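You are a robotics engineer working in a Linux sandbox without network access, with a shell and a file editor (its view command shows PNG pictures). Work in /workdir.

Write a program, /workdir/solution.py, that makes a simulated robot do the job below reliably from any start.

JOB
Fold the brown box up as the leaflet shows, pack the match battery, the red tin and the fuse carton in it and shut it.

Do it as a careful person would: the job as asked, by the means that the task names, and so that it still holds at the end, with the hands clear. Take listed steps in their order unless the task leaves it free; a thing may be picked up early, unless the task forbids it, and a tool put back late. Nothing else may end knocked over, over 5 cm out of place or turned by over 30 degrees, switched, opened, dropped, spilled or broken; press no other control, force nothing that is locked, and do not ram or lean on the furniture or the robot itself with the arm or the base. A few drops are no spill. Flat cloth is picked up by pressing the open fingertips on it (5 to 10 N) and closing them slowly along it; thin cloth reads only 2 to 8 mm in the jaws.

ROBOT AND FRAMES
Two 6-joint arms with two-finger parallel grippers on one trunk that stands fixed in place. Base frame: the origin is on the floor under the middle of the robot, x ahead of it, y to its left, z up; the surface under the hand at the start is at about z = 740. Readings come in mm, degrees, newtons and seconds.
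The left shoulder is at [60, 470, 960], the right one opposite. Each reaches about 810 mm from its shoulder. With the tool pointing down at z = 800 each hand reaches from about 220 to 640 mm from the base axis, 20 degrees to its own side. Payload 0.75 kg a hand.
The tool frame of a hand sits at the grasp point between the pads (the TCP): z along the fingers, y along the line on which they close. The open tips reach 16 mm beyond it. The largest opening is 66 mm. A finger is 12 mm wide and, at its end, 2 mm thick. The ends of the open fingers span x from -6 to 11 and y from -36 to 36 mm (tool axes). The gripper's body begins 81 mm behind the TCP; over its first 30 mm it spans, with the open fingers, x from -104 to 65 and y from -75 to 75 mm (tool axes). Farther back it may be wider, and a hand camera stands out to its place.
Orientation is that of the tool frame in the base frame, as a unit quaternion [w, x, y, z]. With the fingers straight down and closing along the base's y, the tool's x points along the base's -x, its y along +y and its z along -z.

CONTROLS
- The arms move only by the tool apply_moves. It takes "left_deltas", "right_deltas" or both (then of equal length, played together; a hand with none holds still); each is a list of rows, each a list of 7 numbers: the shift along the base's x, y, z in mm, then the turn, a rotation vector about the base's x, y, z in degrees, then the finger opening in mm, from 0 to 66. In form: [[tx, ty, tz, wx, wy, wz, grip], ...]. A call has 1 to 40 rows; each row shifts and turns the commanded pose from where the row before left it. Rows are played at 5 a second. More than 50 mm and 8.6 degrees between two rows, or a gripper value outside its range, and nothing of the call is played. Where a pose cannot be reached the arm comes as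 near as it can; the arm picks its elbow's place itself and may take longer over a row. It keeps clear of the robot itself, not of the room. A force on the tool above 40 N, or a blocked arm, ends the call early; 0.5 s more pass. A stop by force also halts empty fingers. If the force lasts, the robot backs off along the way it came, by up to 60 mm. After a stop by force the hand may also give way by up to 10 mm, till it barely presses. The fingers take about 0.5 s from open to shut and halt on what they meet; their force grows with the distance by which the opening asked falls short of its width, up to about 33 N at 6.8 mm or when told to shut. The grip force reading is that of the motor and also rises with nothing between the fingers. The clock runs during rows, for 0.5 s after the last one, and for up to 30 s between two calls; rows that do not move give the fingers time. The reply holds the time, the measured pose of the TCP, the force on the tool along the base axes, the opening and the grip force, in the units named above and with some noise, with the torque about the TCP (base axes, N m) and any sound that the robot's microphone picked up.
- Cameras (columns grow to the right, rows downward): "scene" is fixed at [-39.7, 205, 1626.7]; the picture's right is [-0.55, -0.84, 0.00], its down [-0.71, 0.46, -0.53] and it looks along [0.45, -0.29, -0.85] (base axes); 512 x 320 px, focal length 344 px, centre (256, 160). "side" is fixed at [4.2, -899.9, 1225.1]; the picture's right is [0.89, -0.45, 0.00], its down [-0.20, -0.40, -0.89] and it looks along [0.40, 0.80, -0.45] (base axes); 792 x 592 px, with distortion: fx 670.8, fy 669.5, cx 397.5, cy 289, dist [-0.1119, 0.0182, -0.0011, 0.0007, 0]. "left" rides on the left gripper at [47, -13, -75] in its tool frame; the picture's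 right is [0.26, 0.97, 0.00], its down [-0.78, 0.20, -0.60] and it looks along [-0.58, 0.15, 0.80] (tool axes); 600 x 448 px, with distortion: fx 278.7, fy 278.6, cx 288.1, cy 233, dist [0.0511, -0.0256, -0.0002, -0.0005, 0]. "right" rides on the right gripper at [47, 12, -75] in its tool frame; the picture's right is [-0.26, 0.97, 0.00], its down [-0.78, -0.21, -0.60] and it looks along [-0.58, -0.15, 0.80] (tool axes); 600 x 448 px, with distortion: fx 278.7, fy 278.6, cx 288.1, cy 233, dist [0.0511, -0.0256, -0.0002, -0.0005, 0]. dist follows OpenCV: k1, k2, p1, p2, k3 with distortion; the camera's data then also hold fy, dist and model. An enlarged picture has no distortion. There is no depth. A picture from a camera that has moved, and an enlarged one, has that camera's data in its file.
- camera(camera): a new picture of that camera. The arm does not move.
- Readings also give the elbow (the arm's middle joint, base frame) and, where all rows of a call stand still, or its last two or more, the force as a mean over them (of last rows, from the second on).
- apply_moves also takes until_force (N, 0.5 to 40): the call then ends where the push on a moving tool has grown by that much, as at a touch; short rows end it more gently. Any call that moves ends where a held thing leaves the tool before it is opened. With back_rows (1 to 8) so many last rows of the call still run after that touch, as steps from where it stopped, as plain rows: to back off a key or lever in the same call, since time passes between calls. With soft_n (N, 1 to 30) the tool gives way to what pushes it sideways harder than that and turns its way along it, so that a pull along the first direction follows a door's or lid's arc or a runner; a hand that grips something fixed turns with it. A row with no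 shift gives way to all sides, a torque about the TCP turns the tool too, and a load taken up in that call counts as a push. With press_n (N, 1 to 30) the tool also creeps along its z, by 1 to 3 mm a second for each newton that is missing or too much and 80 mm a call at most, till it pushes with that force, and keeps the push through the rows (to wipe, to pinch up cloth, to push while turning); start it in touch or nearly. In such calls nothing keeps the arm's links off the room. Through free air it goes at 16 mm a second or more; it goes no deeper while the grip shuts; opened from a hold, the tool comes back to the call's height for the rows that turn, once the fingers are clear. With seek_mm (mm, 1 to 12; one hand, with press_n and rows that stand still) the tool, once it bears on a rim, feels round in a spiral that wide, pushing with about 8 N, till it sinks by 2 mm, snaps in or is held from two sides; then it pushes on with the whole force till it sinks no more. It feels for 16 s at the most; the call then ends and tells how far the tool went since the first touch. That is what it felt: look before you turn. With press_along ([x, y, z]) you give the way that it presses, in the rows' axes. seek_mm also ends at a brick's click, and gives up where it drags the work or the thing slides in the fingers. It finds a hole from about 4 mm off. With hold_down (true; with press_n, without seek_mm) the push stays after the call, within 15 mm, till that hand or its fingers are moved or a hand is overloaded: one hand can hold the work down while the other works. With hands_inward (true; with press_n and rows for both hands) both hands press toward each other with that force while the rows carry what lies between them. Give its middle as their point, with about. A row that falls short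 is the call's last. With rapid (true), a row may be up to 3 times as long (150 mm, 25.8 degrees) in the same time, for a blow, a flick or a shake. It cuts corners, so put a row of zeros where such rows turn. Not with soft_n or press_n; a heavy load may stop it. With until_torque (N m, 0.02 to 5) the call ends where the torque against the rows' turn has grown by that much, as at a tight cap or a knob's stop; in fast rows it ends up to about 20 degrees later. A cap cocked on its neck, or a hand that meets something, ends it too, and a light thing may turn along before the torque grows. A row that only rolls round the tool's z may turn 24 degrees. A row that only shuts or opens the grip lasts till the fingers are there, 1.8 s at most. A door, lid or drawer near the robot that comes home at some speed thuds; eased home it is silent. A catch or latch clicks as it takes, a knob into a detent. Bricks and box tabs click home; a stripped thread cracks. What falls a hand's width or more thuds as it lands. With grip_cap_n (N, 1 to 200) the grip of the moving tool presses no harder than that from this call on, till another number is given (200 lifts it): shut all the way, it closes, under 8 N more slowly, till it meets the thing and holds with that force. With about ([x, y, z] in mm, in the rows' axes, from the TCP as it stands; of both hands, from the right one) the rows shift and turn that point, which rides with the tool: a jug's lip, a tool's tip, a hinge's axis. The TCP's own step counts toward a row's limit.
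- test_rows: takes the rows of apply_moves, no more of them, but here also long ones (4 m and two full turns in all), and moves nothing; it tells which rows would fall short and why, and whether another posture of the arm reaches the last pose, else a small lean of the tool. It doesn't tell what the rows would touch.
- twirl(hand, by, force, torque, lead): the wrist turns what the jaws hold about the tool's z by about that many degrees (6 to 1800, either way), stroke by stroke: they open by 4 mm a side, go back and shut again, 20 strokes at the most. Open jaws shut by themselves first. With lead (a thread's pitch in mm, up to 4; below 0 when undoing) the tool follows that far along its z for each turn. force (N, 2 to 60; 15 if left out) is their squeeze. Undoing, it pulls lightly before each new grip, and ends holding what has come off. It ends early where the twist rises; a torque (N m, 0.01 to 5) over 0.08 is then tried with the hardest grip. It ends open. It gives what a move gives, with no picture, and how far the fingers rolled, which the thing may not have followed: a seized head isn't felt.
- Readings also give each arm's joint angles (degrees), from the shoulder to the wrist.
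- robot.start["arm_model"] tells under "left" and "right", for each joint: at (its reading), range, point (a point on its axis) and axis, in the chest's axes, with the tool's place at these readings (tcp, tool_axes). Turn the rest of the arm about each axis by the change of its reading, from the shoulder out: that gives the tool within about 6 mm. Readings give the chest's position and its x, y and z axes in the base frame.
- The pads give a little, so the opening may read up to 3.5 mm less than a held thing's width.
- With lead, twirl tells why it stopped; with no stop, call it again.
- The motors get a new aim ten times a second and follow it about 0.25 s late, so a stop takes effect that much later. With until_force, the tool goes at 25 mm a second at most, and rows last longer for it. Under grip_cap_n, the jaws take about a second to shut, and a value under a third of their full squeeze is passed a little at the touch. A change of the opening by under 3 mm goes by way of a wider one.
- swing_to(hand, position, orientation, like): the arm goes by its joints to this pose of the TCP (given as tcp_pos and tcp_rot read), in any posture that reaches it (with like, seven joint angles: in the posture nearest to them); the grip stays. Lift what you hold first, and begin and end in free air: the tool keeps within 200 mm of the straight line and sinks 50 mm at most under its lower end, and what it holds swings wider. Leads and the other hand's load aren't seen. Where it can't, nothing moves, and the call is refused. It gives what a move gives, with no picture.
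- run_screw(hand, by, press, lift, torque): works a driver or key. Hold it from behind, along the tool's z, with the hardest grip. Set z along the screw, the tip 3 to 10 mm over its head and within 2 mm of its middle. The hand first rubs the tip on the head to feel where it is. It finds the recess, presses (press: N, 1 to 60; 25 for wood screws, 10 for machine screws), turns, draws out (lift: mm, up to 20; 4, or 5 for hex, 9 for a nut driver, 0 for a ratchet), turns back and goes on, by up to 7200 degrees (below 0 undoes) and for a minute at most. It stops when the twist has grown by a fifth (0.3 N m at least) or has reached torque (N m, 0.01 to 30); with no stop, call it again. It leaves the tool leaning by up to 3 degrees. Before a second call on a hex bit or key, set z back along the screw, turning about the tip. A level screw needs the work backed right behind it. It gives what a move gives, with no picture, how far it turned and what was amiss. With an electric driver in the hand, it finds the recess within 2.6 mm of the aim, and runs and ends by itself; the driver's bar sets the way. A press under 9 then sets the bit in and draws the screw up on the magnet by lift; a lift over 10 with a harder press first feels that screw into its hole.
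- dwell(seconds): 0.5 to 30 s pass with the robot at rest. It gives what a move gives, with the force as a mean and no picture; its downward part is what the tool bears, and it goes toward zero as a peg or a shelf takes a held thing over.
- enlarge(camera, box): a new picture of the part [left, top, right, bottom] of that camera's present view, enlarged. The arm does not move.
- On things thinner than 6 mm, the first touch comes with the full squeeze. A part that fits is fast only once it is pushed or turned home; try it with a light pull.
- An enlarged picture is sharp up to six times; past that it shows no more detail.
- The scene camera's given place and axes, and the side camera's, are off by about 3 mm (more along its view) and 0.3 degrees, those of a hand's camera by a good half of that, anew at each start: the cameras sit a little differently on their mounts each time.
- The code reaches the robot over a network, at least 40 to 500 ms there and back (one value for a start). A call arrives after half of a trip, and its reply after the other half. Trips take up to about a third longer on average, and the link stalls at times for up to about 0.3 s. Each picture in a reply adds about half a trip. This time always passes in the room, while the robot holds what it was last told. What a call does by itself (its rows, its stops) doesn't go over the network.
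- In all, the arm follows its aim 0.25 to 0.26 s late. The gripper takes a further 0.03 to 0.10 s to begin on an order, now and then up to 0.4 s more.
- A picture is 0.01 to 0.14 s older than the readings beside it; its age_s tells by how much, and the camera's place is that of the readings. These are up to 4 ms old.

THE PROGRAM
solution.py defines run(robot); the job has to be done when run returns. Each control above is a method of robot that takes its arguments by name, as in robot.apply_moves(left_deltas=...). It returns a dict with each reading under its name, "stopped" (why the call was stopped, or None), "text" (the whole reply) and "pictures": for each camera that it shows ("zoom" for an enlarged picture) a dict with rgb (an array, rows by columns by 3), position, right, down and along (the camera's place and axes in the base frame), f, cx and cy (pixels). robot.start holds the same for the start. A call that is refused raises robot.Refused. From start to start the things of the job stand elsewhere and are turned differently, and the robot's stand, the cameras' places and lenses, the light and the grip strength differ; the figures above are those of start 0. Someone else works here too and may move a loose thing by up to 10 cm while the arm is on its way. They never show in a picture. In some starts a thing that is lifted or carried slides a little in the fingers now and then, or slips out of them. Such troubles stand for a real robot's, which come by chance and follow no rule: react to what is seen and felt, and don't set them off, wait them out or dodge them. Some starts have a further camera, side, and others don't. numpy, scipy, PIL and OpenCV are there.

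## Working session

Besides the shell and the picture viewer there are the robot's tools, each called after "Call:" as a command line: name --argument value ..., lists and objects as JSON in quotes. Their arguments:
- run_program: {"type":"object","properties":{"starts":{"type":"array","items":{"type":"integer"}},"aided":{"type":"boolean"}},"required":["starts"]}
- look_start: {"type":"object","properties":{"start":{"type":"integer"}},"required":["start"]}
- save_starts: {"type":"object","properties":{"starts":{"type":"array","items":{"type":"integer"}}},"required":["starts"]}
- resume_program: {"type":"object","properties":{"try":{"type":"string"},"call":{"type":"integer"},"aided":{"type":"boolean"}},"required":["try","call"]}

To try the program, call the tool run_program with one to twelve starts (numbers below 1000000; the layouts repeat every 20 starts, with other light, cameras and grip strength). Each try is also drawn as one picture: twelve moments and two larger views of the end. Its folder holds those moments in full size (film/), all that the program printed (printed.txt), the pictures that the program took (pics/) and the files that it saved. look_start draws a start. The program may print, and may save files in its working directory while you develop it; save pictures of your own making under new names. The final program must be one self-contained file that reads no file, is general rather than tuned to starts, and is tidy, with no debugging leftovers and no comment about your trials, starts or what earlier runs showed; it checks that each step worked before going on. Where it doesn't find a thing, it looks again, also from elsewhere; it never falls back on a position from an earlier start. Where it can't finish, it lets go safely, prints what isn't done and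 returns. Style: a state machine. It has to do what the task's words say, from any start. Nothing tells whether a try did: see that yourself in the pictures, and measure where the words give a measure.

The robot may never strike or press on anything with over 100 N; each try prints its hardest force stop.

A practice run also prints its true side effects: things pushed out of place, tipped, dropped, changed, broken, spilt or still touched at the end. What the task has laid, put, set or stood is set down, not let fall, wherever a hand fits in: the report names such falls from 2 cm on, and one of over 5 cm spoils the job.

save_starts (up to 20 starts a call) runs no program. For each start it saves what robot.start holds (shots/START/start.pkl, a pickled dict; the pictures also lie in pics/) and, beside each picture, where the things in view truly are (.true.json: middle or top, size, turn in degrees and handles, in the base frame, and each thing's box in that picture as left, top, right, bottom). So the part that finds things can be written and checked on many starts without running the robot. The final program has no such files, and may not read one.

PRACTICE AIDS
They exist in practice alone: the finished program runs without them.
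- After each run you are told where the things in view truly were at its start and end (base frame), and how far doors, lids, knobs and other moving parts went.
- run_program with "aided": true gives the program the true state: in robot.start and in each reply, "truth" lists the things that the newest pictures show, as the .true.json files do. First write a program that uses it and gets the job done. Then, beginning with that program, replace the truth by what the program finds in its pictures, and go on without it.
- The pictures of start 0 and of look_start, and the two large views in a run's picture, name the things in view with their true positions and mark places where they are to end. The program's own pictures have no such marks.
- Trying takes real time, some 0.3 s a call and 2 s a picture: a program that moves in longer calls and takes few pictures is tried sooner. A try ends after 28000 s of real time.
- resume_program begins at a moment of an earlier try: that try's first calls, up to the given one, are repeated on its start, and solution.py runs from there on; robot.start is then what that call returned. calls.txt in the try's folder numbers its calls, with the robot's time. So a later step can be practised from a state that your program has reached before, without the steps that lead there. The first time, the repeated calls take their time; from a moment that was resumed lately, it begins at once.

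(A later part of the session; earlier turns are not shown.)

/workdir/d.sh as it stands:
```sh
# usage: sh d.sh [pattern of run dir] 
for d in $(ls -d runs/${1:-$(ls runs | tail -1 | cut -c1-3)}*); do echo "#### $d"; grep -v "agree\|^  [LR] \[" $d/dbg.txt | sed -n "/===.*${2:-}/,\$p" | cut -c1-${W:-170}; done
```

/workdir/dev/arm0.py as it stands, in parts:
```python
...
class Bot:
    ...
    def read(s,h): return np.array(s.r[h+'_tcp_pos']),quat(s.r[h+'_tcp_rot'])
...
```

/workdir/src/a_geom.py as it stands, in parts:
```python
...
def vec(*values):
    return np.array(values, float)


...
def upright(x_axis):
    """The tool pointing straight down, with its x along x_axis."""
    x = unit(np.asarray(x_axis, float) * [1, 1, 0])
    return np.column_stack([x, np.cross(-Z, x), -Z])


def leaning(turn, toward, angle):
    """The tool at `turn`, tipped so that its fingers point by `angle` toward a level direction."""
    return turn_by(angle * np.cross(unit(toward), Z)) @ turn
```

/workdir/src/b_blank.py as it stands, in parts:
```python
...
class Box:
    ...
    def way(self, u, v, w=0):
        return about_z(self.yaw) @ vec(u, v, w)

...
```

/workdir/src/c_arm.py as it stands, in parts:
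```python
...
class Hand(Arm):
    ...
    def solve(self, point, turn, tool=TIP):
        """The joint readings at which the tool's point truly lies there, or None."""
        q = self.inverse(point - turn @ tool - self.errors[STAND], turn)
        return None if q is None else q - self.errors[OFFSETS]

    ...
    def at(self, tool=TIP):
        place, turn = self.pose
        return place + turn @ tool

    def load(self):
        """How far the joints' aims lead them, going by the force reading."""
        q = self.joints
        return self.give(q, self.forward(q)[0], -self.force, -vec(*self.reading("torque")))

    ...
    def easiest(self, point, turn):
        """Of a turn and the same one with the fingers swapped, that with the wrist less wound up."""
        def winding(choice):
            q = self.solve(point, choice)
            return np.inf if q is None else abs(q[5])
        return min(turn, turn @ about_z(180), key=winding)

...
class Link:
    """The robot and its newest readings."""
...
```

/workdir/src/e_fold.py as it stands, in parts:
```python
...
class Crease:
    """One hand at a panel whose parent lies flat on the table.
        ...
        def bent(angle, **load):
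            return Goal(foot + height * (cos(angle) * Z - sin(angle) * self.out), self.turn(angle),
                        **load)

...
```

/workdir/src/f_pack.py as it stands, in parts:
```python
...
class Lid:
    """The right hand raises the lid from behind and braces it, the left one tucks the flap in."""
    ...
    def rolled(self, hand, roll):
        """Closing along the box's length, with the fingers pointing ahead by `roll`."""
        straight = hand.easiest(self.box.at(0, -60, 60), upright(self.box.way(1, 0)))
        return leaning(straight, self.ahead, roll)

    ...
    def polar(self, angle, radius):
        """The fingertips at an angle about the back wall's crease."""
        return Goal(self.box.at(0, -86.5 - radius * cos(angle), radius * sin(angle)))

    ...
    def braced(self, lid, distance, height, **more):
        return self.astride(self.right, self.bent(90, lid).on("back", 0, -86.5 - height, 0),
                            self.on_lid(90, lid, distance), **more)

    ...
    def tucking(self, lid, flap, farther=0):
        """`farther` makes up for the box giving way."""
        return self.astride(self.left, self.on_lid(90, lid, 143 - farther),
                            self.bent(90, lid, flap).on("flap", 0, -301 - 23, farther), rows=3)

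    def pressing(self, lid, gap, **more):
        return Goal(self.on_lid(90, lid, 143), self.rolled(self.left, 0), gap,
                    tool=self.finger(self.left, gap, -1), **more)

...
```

```bash
cd /workdir; W=190 sh d.sh 080 | grep -v " roll in\| spread in\| left in"
```

```text
#### runs/080_start9
===== 0 611.5 FAR_WING
7 620.5   table in [-13.5   2.5] out [53.8 -3.3] phi -5 F [ 2.  1. 12.] g 65.5 0.2 top:88 ns:89 inner:91 nfe:90 front:89 nbe:83 ffe:90 fs:89 fbe:84 | 380 -1 -7
9 622.9   landed in [-13.8  -0.5] out [54.2 -0.2] phi 0 F [ 3.  2. 13.] g 66.0 0.1  | 380 -1 -7
10 623.8   lowered in [-14.   -0.1] out [53.7 -2.2] phi -2 F [-2. -2.  8.] g 65.7 0.1  | 380 -1 -7
11 624.7   lowered in [-14.6  -0.1] out [53.  -3.1] phi -3 F [-3. -3.  9.] g 65.7 0.0  | 380 -1 -7
12 625.9   bite in [-1.7  0.2] out [40.  -3.1] phi -4 F [-5. -5.  9.] g 39.8 0.1  | 379 -1 -7
26 652.3   pinch in [ 0.2 -0.3] out [ 3.8 -0.4] phi -1 F [ 3.  2. 10.] g 1.6 32.7  | 383 -2 -6
28 655.2   deep in [1.2 2.2] out [5.1 2.3] phi 0 F [ 5.  3. -3.] g 1.9 32.3 fw:89 | 385 -2 -7 tilt 1
30 659.4   over in [ 0.6 -1.1] out [3.4 2. ] phi 48 F [ 1.  2. 10.] g 2.2 33.1 fw:131 | 385 -3 -7
31 661.8   back in [2.7 1.7] out [6.4 1.7] phi 0 F [-5. -4.  2.] g 1.7 32.9 fw:90 | 385 -5 -6
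34 666.1   wide in [-42.5   0.1] out [25.6  1. ] phi 1 F [ 0.  0. 10.] g 66.1 0.0 fw:71 | 384 -5 -7
35 669.3   130 in [-38.   -0.3] out [-14.6  22. ] phi 44 F [ 5.  3. 12.] g 30.4 0.0 fw:131 | 386 -6 -7
36 672.4   squashed in [-35.1  -0.5] out [-22.2  10.2] phi 40 F [-6. -5. 25.] g 14.8 0.0 fw:156 | 384 -8 -7
37 674.6   back in [-19.8  24.9] out [-2.8 25.7] phi 3 F [-4. -3.  2.] g 15.0 0.1 fw:86 | 381 -6 -9
43 682.9 LOOK 1 fs:90 ns:90 ffe:83 nfe:81 fbe:85 nbe:87 front:89 top:78 inner:100 fw:87 | 378.2 -10.5 -9.7   TRUE top:88 ns:89 inner:91 nfe:90 front:89 nbe:83 ffe:90 fs:89 fbe:84 fw:86 | 381
===== 43 682.9 NEAR_WING
47 689.8   pinched in [-0.9 15.5] out [ 2.9 15.5] phi 0 F [1. 4. 4.] g 1.8 33.3  | 380 -6 -9
48 691.6 R hauled [-100.3   -2.1   18.2] F [-6. -9.  3.] g 1.8 33.4  | 374 47 7
49 692.4 R hauled [-100.9    0.7   18.3] F [ 5.  7. -1.] g 1.7 32.8  | 372 51 8
55 704.5 LOOK 2 fs:89 ns:90 ffe:81 nfe:80 fbe:85 nbe:87 front:89 top:78 inner:100 fw:86 | 370.3 48.4 7.9   TRUE top:88 ns:90 inner:91 nfe:90 front:89 nbe:83 ffe:90 fs:89 fbe:84 fw:86 | 372 5
59 710.6   table in [-15.6   4.4] out [51.6 -2. ] phi -5 F [-1. -1. 11.] g 65.5 0.0  | 372 53 8
61 713.1   landed in [-12.1   0.3] out [55.5 -0. ] phi -0 F [-1.  1. 15.] g 65.6 0.1  | 372 53 8
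62 714.1   lowered in [-12.4   0.3] out [55.4 -1.1] phi -1 F [-2. -2. 16.] g 65.8 0.1  | 372 53 8
63 715.0   lowered in [-12.5   0.5] out [55.3 -2.1] phi -2 F [-1. -3. 18.] g 65.8 0.0  | 372 53 8
64 716.5   bite in [1.3 0.6] out [43.7 -2.1] phi -4 F [-0. -1. 21.] g 40.5 3.3  | 371 53 8
78 742.0   pinch in [10.8  0.4] out [14.7  0.4] phi 0 F [ 4.  4. 13.] g 1.9 33.2  | 364 50 7
80 744.7   deep in [12.   3.8] out [16.   3.8] phi 0 F [ 1.  1. -4.] g 2.0 32.7  | 362 48 7 tilt 1
82 748.9   over in [10.6 -0.7] out [13.5  2.5] phi 48 F [ 8.  4. 11.] g 2.3 33.0 nw:130 | 359 50 8
83 751.3   back in [14.5  2.1] out [18.4  2.1] phi 1 F [-3. -3. -3.] g 1.9 32.8 nw:90 | 357 47 8
86 755.8   wide in [-26.    0.2] out [41.4  1.7] phi 1 F [-3. -3. 12.] g 65.4 0.0 nw:71 | 358 48 8
87 759.0   130 in [-18.3  -0.4] out [ 3.6 21.6] phi 45 F [13.  5. 22.] g 29.0 0.1 nw:131 | 355 47 8
88 762.4   squashed in [-14.5  -0. ] out [-3.   9.8] phi 41 F [ 8.  5. 26.] g 13.1 0.0 nw:157 | 356 48 8
89 765.1   back in [ 3.5 24.1] out [20.9 25.3] phi 4 F [-6. -5. -4.] g 15.4 0.1 nw:86 | 358 50 10
95 777.0 LOOK 3 fs:89 ns:89 ffe:81 nfe:80 fbe:85 nbe:87 front:89 top:78 inner:100 fw:86 nw:87 | 357.2 45.6 9.1   TRUE top:88 ns:89 inner:91 nfe:90 front:89 nbe:83 ffe:90 fs:89 fbe:84 fw:85 n
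===== 95 777.0 FLAP
99 783.6   pinched in [-2.  15.9] out [ 1.9 15.9] phi 0 F [4. 5. 3.] g 1.9 33.6  | 358 50 10
100 784.4 R hauled [-100.1    0.9   21.3] F [ -6. -10.   2.] g 1.9 33.3  | 373 48 8 tilt 1
101 785.2 R hauled [-100.5    2.    21.7] F [ 3.  4. -3.] g 1.9 32.8  | 372 50 9 tilt 1
107 797.3 LOOK 4 fs:90 ns:90 ffe:83 nfe:82 fbe:85 nbe:87 front:89 top:73 inner:101 fw:86 nw:87 | 370.8 45.0 8.1   TRUE top:88 ns:89 inner:91 nfe:90 front:89 nbe:83 ffe:90 fs:89 fbe:84 fw:85 
111 802.3   table in [-13.9   3. ] out [53.5 -2.6] phi -5 F [-2.  3.  9.] g 65.6 0.0  | 372 50 9
113 804.7   landed in [-11.   -0.1] out [57.2 -0.3] phi -0 F [-1.  3. 15.] g 66.2 0.1  | 372 50 9
114 805.5   lowered in [-10.8  -0.4] out [56.9 -2. ] phi -1 F [ 0. -1. 18.] g 65.7 0.1  | 372 50 9
115 807.0   bite in [-3.6  0. ] out [41.9 -2.7] phi -3 F [-2.  3. 18.] g 43.6 9.0  | 372 48 9
129 833.0   pinch in [ 5.2 -0.2] out [ 9.2 -0.2] phi -0 F [ 4. -5. 13.] g 2.0 33.3  | 374 40 8
131 835.7   deep in [5.4 2. ] out [9.1 2. ] phi 0 F [ 1. -1. -0.] g 1.7 33.0  | 373 40 8 tilt 1
133 839.8   over in [ 5.  -0.7] out [7.7 2.3] phi 47 F [ 5. -5. 12.] g 2.0 32.7 flap:130 | 373 40 8
134 842.2   back in [5.  1.4] out [8.7 1.4] phi 0 F [-3.  7.  0.] g 1.7 32.9 flap:90 | 372 40 8
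141 860.8 LOOK 5 fs:90 ns:90 ffe:83 nfe:82 fbe:85 nbe:86 front:89 top:70 inner:102 fw:86 nw:87 flap:71 | 370.2 34.7 7.7   TRUE top:88 ns:89 inner:91 nfe:90 front:89 nbe:83 ffe:90 fs:89 fbe:8
===== 141 860.8 PACK
146 876.3 LOOK 6 fs:91 ns:90 ffe:82 nfe:85 fbe:85 nbe:87 front:90 top:69 inner:102 fw:87 nw:87 flap:72 | 371.1 35.7 7.7   TRUE top:88 ns:89 inner:91 nfe:90 front:89 nbe:83 ffe:90 fs:89 fbe:8
148 SPOT 7 match battery 0.81 [603. 143. 740.] -82 TRUE [602.0, 150.0, 749.0] -82.0 0
   glance 0.40 [2. 0. 0.]
152 883.0 L pressed [244.1  74.9  24.3] F [-8.  6. 10.] g 16.3 0.4  | 372 40 8
153 885.0 L dragged [209.4 102.9  23.5] F [ 9. -7. 13.] g 16.3 0.1  | 372 40 8
154 886.8 L dragged [176.9 127.4  23.5] F [ 6. -6.  7.] g 16.2 0.1  | 372 40 8
===== 157 890.6 PACK
159 SPOT 8 match battery 0.85 [528.2 185.3 740. ] -80 TRUE [526.0, 193.0, 749.0] -82.0 0
   glance 0.83 [0. 0. 0.]
163 897.9 L around [177.3 126.9   3.2] F [-7.  7.  2.] g 53.6 0.1  | 372 40 8
164 900.1 L gripped [179.  126.3   3. ] F [-5.  5.  2.] g 33.6 19.2  | 372 40 8
169 909.2 L set [  1.2 -38.4  11.7] F [-2.  3.  1.] g 33.6 19.2  | 372 40 8
===== 171 911.6 PACK
174 SPOT 9 red tin 0.76 [599.  33. 740.] 0 TRUE [600.0, 40.0, 751.0] 56.0 0
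   glance 0.83 [2. 0. 0.]
178 929.6 L pressed [223.5 -33.2  28.2] F [-1.  2. 12.] g 16.1 0.0  | 372 40 8
179 931.6 L dragged [191.3   4.2  27.7] F [ 8. -8.  9.] g 16.1 0.1  | 372 40 8
180 933.8 L dragged [155.4  37.2  27.5] F [ 6. -6.  5.] g 15.9 0.0  | 372 40 8
181 935.8 L dragged [124.3  73.4  27.4] F [ 6. -6.  6.] g 15.9 0.0  | 352 49 16
===== 184 939.4 PACK
186 SPOT 10 red tin 0.67 [486.2 124.6 740. ] 0 TRUE [486.0, 131.0, 751.0] 57.0 0
   glance 0.68 [2. 0. 0.]
190 951.9 L around [128.   72.5   5.9] F [-6.  7.  3.] g 65.8 0.1  | 348 47 17
191 953.9 L gripped [127.   70.1   5.4] F [-3.  4.  3.] g 48.8 18.9  | 348 47 17
196 960.6 L set [-42.4  20.7   7.4] F [ 0. -2.  2.] g 48.8 19.4  | 348 47 17
===== 198 963.1 PACK
200 SPOT 11 fuse carton 0.94 [383. 268. 740.] -2 TRUE [379.0, 272.0, 750.0] -1.0 0
   glance 1.07 [0. 0. 0.]
204 969.4 L around [ 42.4 230.2   2.4] F [ 2. -1.  3.] g 63.6 0.0  | 348 47 17
205 971.6 L gripped [ 42.1 230.3   2. ] F [ 0. -1.  5.] g 41.2 19.6  | 348 47 17
210 978.7 L set [38.8 19.6 10.9] F [-1.  2.  2.] g 41.2 19.1  | 348 47 17
===== 212 981.1 PACK
214 SPOT 12 match battery 0.76 [354.2   5.  743. ] 16 TRUE [356.0, 10.0, 752.0] 15.0 0
214 SPOT 13 red tin 0.78 [324.5  50.8 743. ] 8 TRUE [325.0, 56.0, 754.0] 57.0 0
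214 SPOT 14 fuse carton 1.03 [404.8  61.6 743. ] 8 TRUE [406.0, 65.0, 753.0] 9.0 0
===== 214 984.0 SHUT
225 1017.0 LOOK 15 fs:91 ns:90 ffe:82 nfe:84 fbe:85 nbe:87 front:89 top:67 inner:102 fw:86 nw:87 flap:72 | 346.7 42.6 16.6   TRUE top:88 ns:89 inner:91 nfe:90 front:89 nbe:83 ffe:90 fs:90 fb
   >> 226 left hand out of reach, approached as far as the arm can: row 11 (row 11: the arm can't take that pose from this posture; short by 28.0 mm and 7.0 degrees)
   >> 227 left hand out of reach, approached as far as the arm can: row 1 (row 1: the arm can't take that pose from this posture; short by 20.0 mm and 5.0 degrees)
   >> 228 left hand out of reach, approached as far as the arm can: row 1 (row 1: the arm can't take that pose from this posture; short by 22.0 mm and 5.0 degrees)
   >> 229 left hand out of reach, approached as far as the arm can: row 1 (row 1: the arm can't take that pose from this posture; short by 25.0 mm and 6.0 degrees)
   >> 230 left hand out of reach, approached as far as the arm can: row 1 (row 1: the arm can't take that pose from this posture; short by 21.0 mm and 5.0 degrees)
   >> 231 left hand out of reach, approached as far as the arm can: row 3 (row 3: the arm can't take that pose from this posture; short by 8.0 mm and 2.0 degrees)
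231 1026.9 L held [-84.8 109.8  69.1] F [-1.  4.  2.] g 25.9 0.0  | 348 47 17
TROUBLE the side wall was missed
===== 231 1026.9 SHUT
241 1057.3 LOOK 16 fs:91 ns:90 ffe:82 nfe:82 fbe:85 nbe:87 front:88 top:66 inner:103 fw:86 nw:87 flap:72 | 347.3 42.4 16.5   TRUE top:88 ns:89 inner:91 nfe:90 front:89 nbe:83 ffe:90 fs:90 fb
   >> 242 left hand out of reach, approached as far as the arm can: row 11 (row 11: the arm can't take that pose from this posture; short by 26.0 mm and 7.0 degrees)
   >> 243 left hand out of reach, approached as far as the arm can: row 1 (row 1: the arm can't take that pose from this posture; short by 20.0 mm and 5.0 degrees)
   >> 244 left hand out of reach, approached as far as the arm can: row 1 (row 1: the arm can't take that pose from this posture; short by 20.0 mm and 5.0 degrees)
   >> 245 left hand out of reach, approached as far as the arm can: row 1 (row 1: the arm can't take that pose from this posture; short by 21.0 mm and 5.0 degrees)
   >> 246 left hand out of reach, approached as far as the arm can: row 1 (row 1: the arm can't take that pose from this posture; short by 19.0 mm and 5.0 degrees)
   >> 247 left hand out of reach, approached as far as the arm can: row 3 (row 3: the arm can't take that pose from this posture; short by 8.0 mm and 2.0 degrees)
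247 1067.0 L held [-83.3 108.2  71. ] F [-1.  5.  2.] g 25.9 0.0  | 348 47 17
TROUBLE the side wall was missed
===== 247 1067.0 SHUT
```

View /workdir/runs/080_start9/film.png

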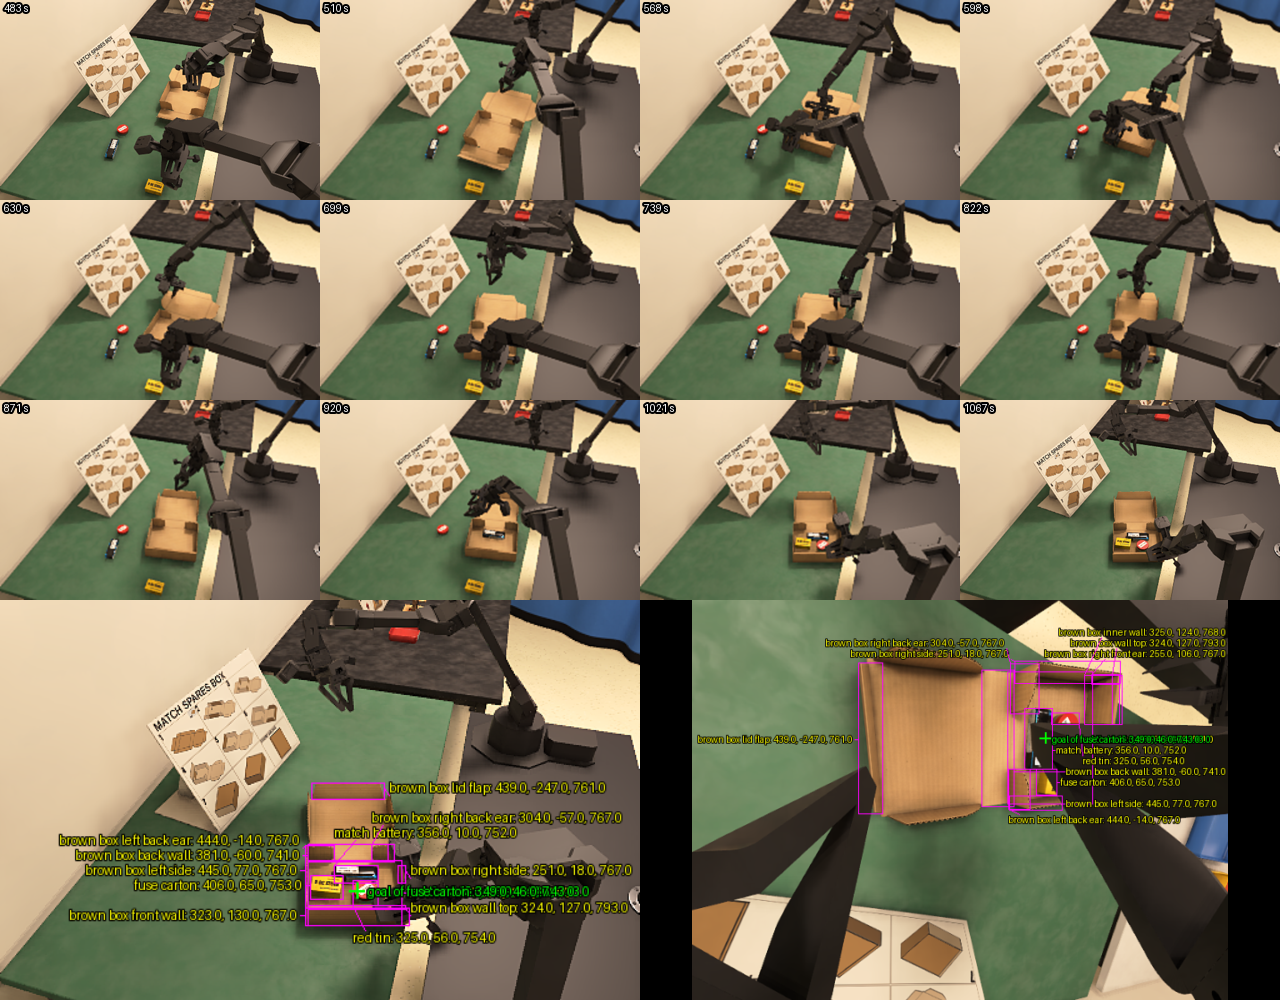

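```bash
cd /workdir; cat my/base.py; cat > my/tr.py <<'EOF'
import pickle,sys,glob
d=sorted(glob.glob('/workdir/runs/'+sys.argv[1]+'*'))[0]; f=open(d+'/trace.pkl','rb'); T=[]
while True:
    try: T.append(pickle.load(f))
    except EOFError: break
lo,hi=(int(sys.argv[2]),int(sys.argv[3])) if len(sys.argv)>2 else (0,9999)
t0=None; tot={'rows':0,'calls':0,'pics':0,'extra':0}; out=[]
for n,k,kw,r,_ in T:
    c=r.get('clock'); rows=len(kw.get('left_deltas',kw.get('right_deltas',[])))
    if c is None: tot['pics']+=1; out.append(f'{n}:cam') if lo<=n<=hi else 0; continue
    dt=c-(t0 or c); t0=c; tot['rows']+=rows; tot['calls']+=1; tot['extra']+=dt-.2*rows-.5
    if k=='camera': tot['pics']+=1
    if lo<=n<=hi: out.append(f"{n}:{k[:3]}{'L' if 'left_deltas' in kw else ''} r{rows} +{dt-.2*rows:.1f}")
print(' | '.join(out)); print(tot)
EOF
python3 my/tr.py 080 0 247
```

```text
import pickle,sys,time,glob,json
exec(''.join(open(f'/workdir/src/{f}').read() for f in('a_geom.py','b_blank.py','c_arm.py','d_sight.py')))
np.set_printoptions(precision=2,suppress=True,linewidth=200)
class FakeRobot:
    def __init__(s,start): s.start=start
def box_of(truth):
    T={t['name']:t for t in truth}; t=T['brown box']
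    return Box(vec(*t['centre'][:2],740),t['yaw']%360-180)
def truth_of(k):
    T={}
    for f in glob.glob(f'/workdir/shots/{k}/pics/*.true.json'):
        d=json.load(open(f)); d=d if isinstance(d,list) else d.get('things',d)
        for t in d: T[t['name']]=t
    return T
1:app r15 +-3.0 | 2:cam | 3:app r2 +0.8 | 4:app r1 +0.6 | 5:app r1 +0.8 | 6:app r1 +0.6 | 7:app r3 +0.7 | 8:app r4 +0.6 | 9:app r2 +0.6 | 10:app r1 +0.7 | 11:app r1 +0.7 | 12:app r2 +0.8 | 13:app r1 +0.6 | 14:app r2 +0.6 | 15:app r6 +0.6 | 16:app r11 +0.7 | 17:app r10 +0.7 | 18:app r2 +1.1 | 19:app r11 +0.7 | 20:app r3 +0.6 | 21:app r15 +0.6 | 22:app r2 +1.2 | 23:app r11 +0.6 | 24:app r3 +0.7 | 25:app r3 +0.6 | 26:app r2 +0.7 | 27:app r1 +1.1 | 28:app r3 +1.0 | 29:app r12 +0.7 | 30:dwe r0 +1.1 | 31:app r9 +0.6 | 32:app r5 +1.1 | 33:app r2 +0.6 | 34:app r3 +0.6 | 35:app r13 +0.6 | 36:app r10 +1.1 | 37:app r8 +0.6 | 38:app r4 +0.8 | 39:app r2 +0.8 | 40:app r12 +0.8 | 41:cam | 42:app r7 +0.9 | 43:cam | 44:app r11 +1.4 | 45:cam | 46:app r1 +0.9 | 47:app r5 +1.2 | 48:app r6 +0.6 | 49:app r1 +0.6 | 50:app r4 +0.8 | 51:app r2 +0.7 | 52:app r16 +0.6 | 53:cam | 54:app r24 +0.8 | 55:cam | 56:app r11 +1.5 | 57:cam | 58:app r2 +0.8 | 59:app r3 +0.6 | 60:app r4 +0.7 | 61:app r2 +0.6 | 62:app r1 +0.8 | 63:app r1 +0.7 | 64:app r2 +1.1 | 65:app r1 +0.6 | 66:app r2 +0.7 | 67:app r6 +0.6 | 68:app r10 +0.6 | 69:app r10 +0.7 | 70:app r2 +0.6 | 71:app r11 +0.6 | 72:app r3 +0.6 | 73:app r15 +0.6 | 74:app r2 +1.2 | 75:app r11 +0.6 | 76:app r3 +0.6 | 77:app r3 +0.7 | 78:app r2 +0.6 | 79:app r1 +1.1 | 80:app r3 +0.8 | 81:app r12 +0.7 | 82:dwe r0 +1.1 | 83:app r9 +0.6 | 84:app r5 +1.2 | 85:app r2 +0.6 | 86:app r3 +0.7 | 87:app r13 +0.6 | 88:app r10 +1.4 | 89:app r8 +1.1 | 90:app r4 +0.8 | 91:app r2 +0.6 | 92:app r15 +0.8 | 93:cam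 | 94:app r24 +0.7 | 95:cam | 96:app r11 +1.4 | 97:cam | 98:app r1 +0.8 | 99:app r5 +1.0 | 100:app r1 +0.6 | 101:app r1 +0.6 | 102:app r4 +0.9 | 103:app r2 +0.6 | 104:app r16 +0.6 | 105:cam | 106:app r24 +0.8 | 107:cam | 108:app r6 +1.3 | 109:cam | 110:app r2 +0.8 | 111:app r3 +0.7 | 112:app r4 +0.6 | 113:app r2 +0.6 | 114:app r1 +0.6 | 115:app r2 +1.1 | 116:app r1 +0.7 | 117:app r2 +0.6 | 118:app r6 +0.6 | 119:app r11 +0.6 | 120:app r10 +0.6 | 121:app r2 +1.2 | 122:app r11 +0.6 | 123:app r3 +0.6 | 124:app r15 +0.7 | 125:app r2 +1.1 | 126:app r10 +0.6 | 127:app r3 +0.6 | 128:app r3 +0.7 | 129:app r2 +0.6 | 130:app r1 +1.1 | 131:app r3 +0.8 | 132:app r12 +0.6 | 133:dwe r0 +1.1 | 134:app r9 +0.6 | 135:app r4 +0.9 | 136:app r3 +0.6 | 137:app r40 +0.6 | 138:app r3 +0.7 | 139:cam | 140:app r25 +0.8 | 141:cam | 142:app r8 +1.3 | 143:appL r32 +0.6 | 144:cam | 145:appL r24 +0.8 | 146:cam | 147:appL r6 +1.1 | 148:cam | 149:appL r5 +0.9 | 150:cam | 151:appL r2 +0.9 | 152:appL r3 +0.6 | 153:appL r7 +0.6 | 154:appL r6 +0.6 | 155:appL r2 +0.7 | 156:appL r4 +0.7 | 157:appL r3 +0.6 | 158:appL r5 +0.6 | 159:cam | 160:appL r10 +0.9 | 161:cam | 162:appL r2 +0.8 | 163:appL r4 +0.8 | 164:appL r4 +1.4 | 165:appL r2 +0.6 | 166:appL r21 +0.7 | 167:appL r2 +0.6 | 168:appL r1 +0.6 | 169:appL r4 +0.6 | 170:appL r3 +0.6 | 171:appL r3 +0.6 | 172:appL r40 +0.8 | 173:appL r5 +0.6 | 174:cam | 175:appL r22 +0.8 | 176:cam | 177:appL r2 +0.8 | 178:appL r3 +0.6 | 179:appL r7 +0.6 | 180:appL r7 +0.8 | 181:appL r7 +0.6 | 182:appL r2 +0.6 | 183:appL r4 +0.6 | 184:appL r3 +0.6 | 185:appL r22 +0.7 | 186:cam | 187:appL r21 +0.8 | 188:cam | 189:appL r1 +0.8 | 190:appL r4 +0.6 | 191:appL r4 +1.2 | 192:appL r2 +0.6 | 193:appL r9 +0.7 | 194:appL r2 +0.6 | 195:appL r1 +0.6 | 196:appL r4 +0.6 | 197:appL r3 +0.6 | 198:appL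 r3 +0.7 | 199:appL r7 +0.6 | 200:cam | 201:appL r4 +0.9 | 202:cam | 203:appL r2 +0.8 | 204:appL r4 +0.6 | 205:appL r4 +1.4 | 206:appL r2 +0.6 | 207:appL r11 +0.7 | 208:appL r2 +0.6 | 209:appL r1 +0.6 | 210:appL r4 +0.6 | 211:appL r3 +0.6 | 212:appL r3 +0.6 | 213:appL r11 +0.7 | 214:cam | 215:appL r40 +0.9 | 216:appL r5 +0.6 | 217:cam | 218:appL r4 +0.8 | 219:cam | 220:appL r24 +0.8 | 221:app r40 +0.7 | 222:app r1 +0.6 | 223:cam | 224:app r25 +0.8 | 225:cam | 226:appL r14 +1.4 | 227:appL r4 +0.2 | 228:appL r4 +0.4 | 229:appL r4 +0.0 | 230:appL r4 +0.3 | 231:appL r11 +-0.6 | 232:app r8 +0.7 | 233:appL r11 +0.6 | 234:cam | 235:appL r24 +0.9 | 236:cam | 237:appL r23 +0.8 | 238:app r39 +0.6 | 239:cam | 240:app r25 +0.8 | 241:cam | 242:appL r14 +1.3 | 243:appL r4 +0.1 | 244:appL r4 +0.4 | 245:appL r4 +0.2 | 246:appL r4 +0.1 | 247:appL r11 +-0.6
{'rows': 1510, 'calls': 211, 'pics': 36, 'extra': 44.10000000000005}
```

```bash
cd /workdir; cat > my/lay.py <<'EOF'
import json,glob,numpy as np
for s in range(20):
    D={}
    for f in glob.glob(f'shots/{s}/pics/*.true.json'):
        j=json.load(open(f))
        for t in (j if isinstance(j,list) else j.get('things',j.get('truth',[]))): D[t['name']]=t
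    def g(n):
        t=D.get(n); 
        if not t: return '   -   '
        c=t.get('centre') or t.get('middle'); return f"({c[0]:.0f},{c[1]:.0f},{t['yaw']:.0f}) d{np.hypot(c[0]-60,c[1]-470):.0f}"
    print(s,'box',g('brown box')[:-5],'bat',g('match battery'),'tin',g('red tin'),'cart',g('fuse carton'),[ (n,g(n)) for n in D if not n.startswith('brown') and n not in('match battery','red tin','fuse carton')])
EOF
python3 my/lay.py
```

```text
0 box (327,-145,159) bat (519,178,97) d544 tin (451,98,135) d540 cart (327,149,-114) d418 []
1 box (462,-164,178) bat (319,148,-50) d413 tin (488,269,-146) d473 cart (520,76,-30) d606 []
2 box (322,-166,169) bat (558,130,-164) d603 tin (435,80,169) d541 cart (427,231,-15) d438 []
3 box (385,-55,163) bat (336,195,171) d390 tin (445,331,-166) d409 cart (617,95,-134) d671 []
4 box (363,-121,158) bat (261,126,-57) d398 tin (470,124,22) d536 cart (563,92,99) d629 []
5 box (286,-191,-164) bat (261,189,19) d345 tin (385,86,-81) d503 cart (470,131,71) d532 []
6 box (337,-123,159) bat (333,186,7) d394 tin (429,151,-1) d488 cart (506,171,-179) d537 []
7 box (311,-202,-174) bat (366,228,105) d390 tin (369,91,26) d489 cart (461,89,-163) d553 []
8 box (348,-199,160) bat (484,245,120) d480 tin (374,103,156) d483 cart (557,69,-101) d639 [('leaflet', '(665,-235,-94) d929')]
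9 box (422,-148,149) bat (602,150,8) d629 tin (600,40,56) d690 cart (468,115,-58) d541 []
10 box (350,-61,-161) bat (272,212,-79) d334 tin (384,270,26) d381 cart (525,226,-41) d525 []
11 box (363,-181,-177) bat (284,152,46) d389 tin (423,96,8) d521 cart (409,205,145) d438 []
12 box (329,-128,164) bat (487,190,143) d511 tin (362,131,22) d454 cart (583,68,-135) d660 []
13 box (311,-270,-180) bat (381,145,28) d457 tin (346,19,-180) d534 cart (515,-48,100) d689 [('leaflet', '(700,-315,-83) d1013')]
14 box (288,-121,166) bat (254,297,-5) d260 tin (275,155,15) d381 cart (390,178,43) d441 [('leaflet', '(632,-68,-94) d785')]
15 box (316,-6,174) bat (346,224,-81) d377 tin (516,372,127) d466 cart (517,255,170) d505 []
16 box (486,-243,-180) bat (323,105,88) d450 tin (508,18,37) d636 cart (536,133,169) d583 []
17 box (431,-230,159) bat (319,161,-108) d403 tin (365,40,-36) d527 cart (468,88,-73) d559 []
18 box (356,-1,179) bat (269,285,-75) d279 tin (438,291,45) d418 cart (584,311,-160) d548 []
19 box (361,-204,159) bat (320,86,-1) d464 tin (470,134,169) d530 cart (525,46,128) d629 []
```

```bash
cd /workdir; cat > my/reach.py <<'EOF'
import pickle,sys
exec(''.join(open(f'/workdir/src/{f}').read() for f in('a_geom.py','b_blank.py','c_arm.py','d_sight.py','e_fold.py','f_pack.py')))
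np.set_printoptions(precision=0,suppress=True,linewidth=200)
def note(*a): pass
Crease.note=lambda s,t: None
class R: start=pickle.load(open('/workdir/shots/9/start.pkl','rb'))
link=Link(R)
print({k:v for k,v in R.start['arm_model']['left'].items() if k in('range','at')})
for x,y,yaw in ((348,47,17),(370,40,8),(360,50,13),(380,30,3),(380,10,0),(370,0,0),(380,-10,5),(390,20,8)):
    box=Box(vec(x,y,740),yaw).bent(flap=70); lid=Lid(link,box); h=link.left
    spot=box.at(-101.5,46,43); turn=leaning(h.easiest(spot,upright(lid.ahead)),-lid.ahead,50)
    print(x,y,yaw,'hold',h.solve(spot,turn),h.solve(spot+45*Z,turn),h.solve(spot+box.way(0,80,50),turn))
    h=link.right
    print('   behind',h.solve(box.at(0,-330,34),lid.rolled(h,62)),'top',h.solve(lid.polar(70,172).point,lid.rolled(h,62)),'back',h.solve(lid.polar(93,60).point,lid.rolled(h,62)), 'low',h.solve(box.at(0,-146,30),lid.rolled(h,62)))
    g=lid.braced(61,44,32); print('   brace',h.solve(g.point,g.turn),end=' ')
    h=link.left
    for g in (lid.pressing(46,66),lid.tucking(65,103,5),lid.pressing(90,36)): print(h.solve(g.point,g.turn,g.tool),end=' ')
    print()
EOF
python3 my/reach.py; grep -n "def hold_box" -A12 src_lid_ok/*.py | head -40; grep -rn "LID_STATION\|station" src_lid_ok/*.py | head
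```

```text
{'at': [60.47, 16.2, 0.01, 65.5, -0.03, 99.2, 60.22], 'range': [[-175.0, 175.0], [-104.0, 70.0], [0.0, 0.0], [2.0, 178.0], [-175.0, 175.0], [-105.0, 126.0], [-175.0, 175.0]]}
348 47 17 hold [  63.   25.  135.  165.   31. -173.] [  63.   16.  135.  159.   22. -167.] [  59.    6.  152.  157.   29. -169.]
   behind [  3.  48.  95.  62.  76. -53.] top [ 27.  30.  99.  73.  66. -32.] back [ 35.  45.  94.  83.  58. -43.] low [ 27.  48.  97.  80.  62. -50.]
   brace [ 40.  42.  90.  65.  48. -23.] [54. 25. 83. -0. 71. 71.] [ 48.  16. 115.  29.  25.  42.] [53. 30. 97. -0. 53. 70.] 
370 40 8 hold [  53.   26.  132.  136.   32. -160.] [  53.   17.  132.  124.   27. -147.] [  43.    9.  146.  120.   34. -152.]
   behind [ -1.  42. 110.  69.  69. -61.] top [ 26.  25. 108.  79.  59. -35.] back [ 34.  42. 101.  92.  52. -48.] low [ 26.  44. 106.  91.  57. -56.]
   brace [ 40.  39.  96.  71.  41. -23.] [51. 30. 76. -0. 74. 59.] [ 44.  21. 107.  33.  33.  26.] [50. 34. 90. -0. 56. 58.] 
360 50 13 hold [  57.   25.  135.  150.   32. -167.] [  57.   16.  135.  141.   25. -157.] [  50.    7.  151.  137.   31. -160.]
   behind [  2.  46. 101.  65.  73. -56.] top [ 27.  28. 102.  75.  62. -33.] back [ 35.  44.  96.  87.  55. -44.] low [ 27.  47. 100.  85.  59. -52.]
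   brace [ 40.  41.  91.  67.  45. -22.] [52. 27. 81. -0. 72. 65.] [ 45.  18. 112.  32.  29.  32.] [51. 31. 95. -0. 54. 64.] 
380 30 3 hold [  49.   28.  128.  121.   34. -153.] [  49.   19.  129.  110.   30. -139.] [  37.   12.  141.  105.   37. -145.]
   behind [ -3.  40. 118.  73.  67. -66.] top [ 26.  22. 113.  84.  55. -38.] back [ 34.  40. 106.  99.  50. -52.] low [ 26.  42. 112.  97.  55. -61.]
   brace [ 39.  37. 100.  76.  37. -25.] [51. 33. 70. -0. 77. 54.] [ 42.  25. 101.  34.  38.  22.] [49. 37. 84. -0. 59. 52.] 
380 10 0 hold [  49.   29.  124.  115.   34. -148.] [  49.   21.  125.  103.   31. -135.] [  38.   14.  137.   99.   38. -141.]
   behind [ -7.  38. 124.  74.  66. -70.] top [ 24.  19. 119.  87.  54. -41.] back [ 33.  38. 112. 103.  50. -56.] low [ 24.  41. 117. 101.  55. -65.]
   brace [ 38.  35. 106.  81.  35. -30.] [  52.   36.   65.   -0.   79. -128.] [  44.   27.   96.   33.   40. -158.] [  51.   39.   79.   -0.   61. -129.] 
370 0 0 hold [  51.   29.  124.  117.   33. -149.] [  51.   22.  124.  106.   30. -135.] [  41.   14.  137.  102.   36. -142.]
   behind [ -9.  37. 126.  73.  66. -72.] top [ 23.  17. 122.  87.  54. -42.] back [ 32.  37. 115. 104.  51. -59.] low [ 23.  40. 120. 101.  56. -68.]
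   brace [ 38.  33. 109.  84.  35. -33.] [  54.   37.   64.   -0.   79. -126.] [  46.   27.   96.   32.   40. -156.] [  52.   40.   79.   -0.   62. -128.] 
380 -10 5 hold [  54.   30.  122.  126.   29. -150.] [  54.   23.  122.  113.   25. -136.] [  46.   14.  136.  113.   32. -144.]
   behind [ -9.  41. 113.  65.  71. -64.] top [ 20.  21. 115.  79.  61. -39.] back [ 28.  39. 109.  93.  54. -53.] low [ 20.  42. 113.  90.  59. -61.]
   brace [ 35.  35. 105.  75.  41. -31.] [  54.   40.   59.   -0.   82. -121.] [  47.   28.   95.   29.   37. -149.] [  53.   42.   75.   -0.   63. -122.] 
390 20 8 hold [  52.   29.  126.  130.   30. -155.] [  52.   21.  126.  118.   26. -141.] [  43.   12.  141.  116.   32. -148.]
   behind [ -4.  44. 105.  66.  72. -58.] top [ 23.  26. 105.  77.  61. -35.] back [ 31.  43. 100.  89.  55. -46.] low [ 22.  45. 103.  86.  59. -54.]
   brace [ 36.  40.  95.  69.  43. -24.] [  51.   35.   67.   -0.   78. -121.] [  44.   25.  100.   31.   35. -150.] [  50.   38.   82.   -0.   60. -122.] 
src_lid_ok/f_pack.py:96:    def hold_box(self):
src_lid_ok/f_pack.py-97-        hand, spot = self.left, self.box.at(-101.5, 46, 43)
src_lid_ok/f_pack.py-98-        turn = leaning(hand.easiest(spot, upright(self.ahead)), -self.ahead, 50)
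src_lid_ok/f_pack.py-99-        hand.travel(spot + 45 * Z, turn, 26)
src_lid_ok/f_pack.py-100-        hand.settle(spot + 30 * Z, turn, within=2.5)
src_lid_ok/f_pack.py-101-        hand.move(Goal(spot), Goal(grip=0, rows=3), step=12)
src_lid_ok/f_pack.py-102-        note("held", hand)  #D
src_lid_ok/f_pack.py-103-        return hand.gap > .8
src_lid_ok/f_pack.py-104-
src_lid_ok/f_pack.py-105-    def release_box(self):
src_lid_ok/f_pack.py-106-        hand = self.left
src_lid_ok/f_pack.py-107-        hand.bear(Goal(hand.at(), grip=20, rows=3))
src_lid_ok/f_pack.py-108-        hand.move(Goal(hand.at() + self.box.way(0, 10, 14)), Goal(hand.at() + self.box.way(0, 80, 50)))
```

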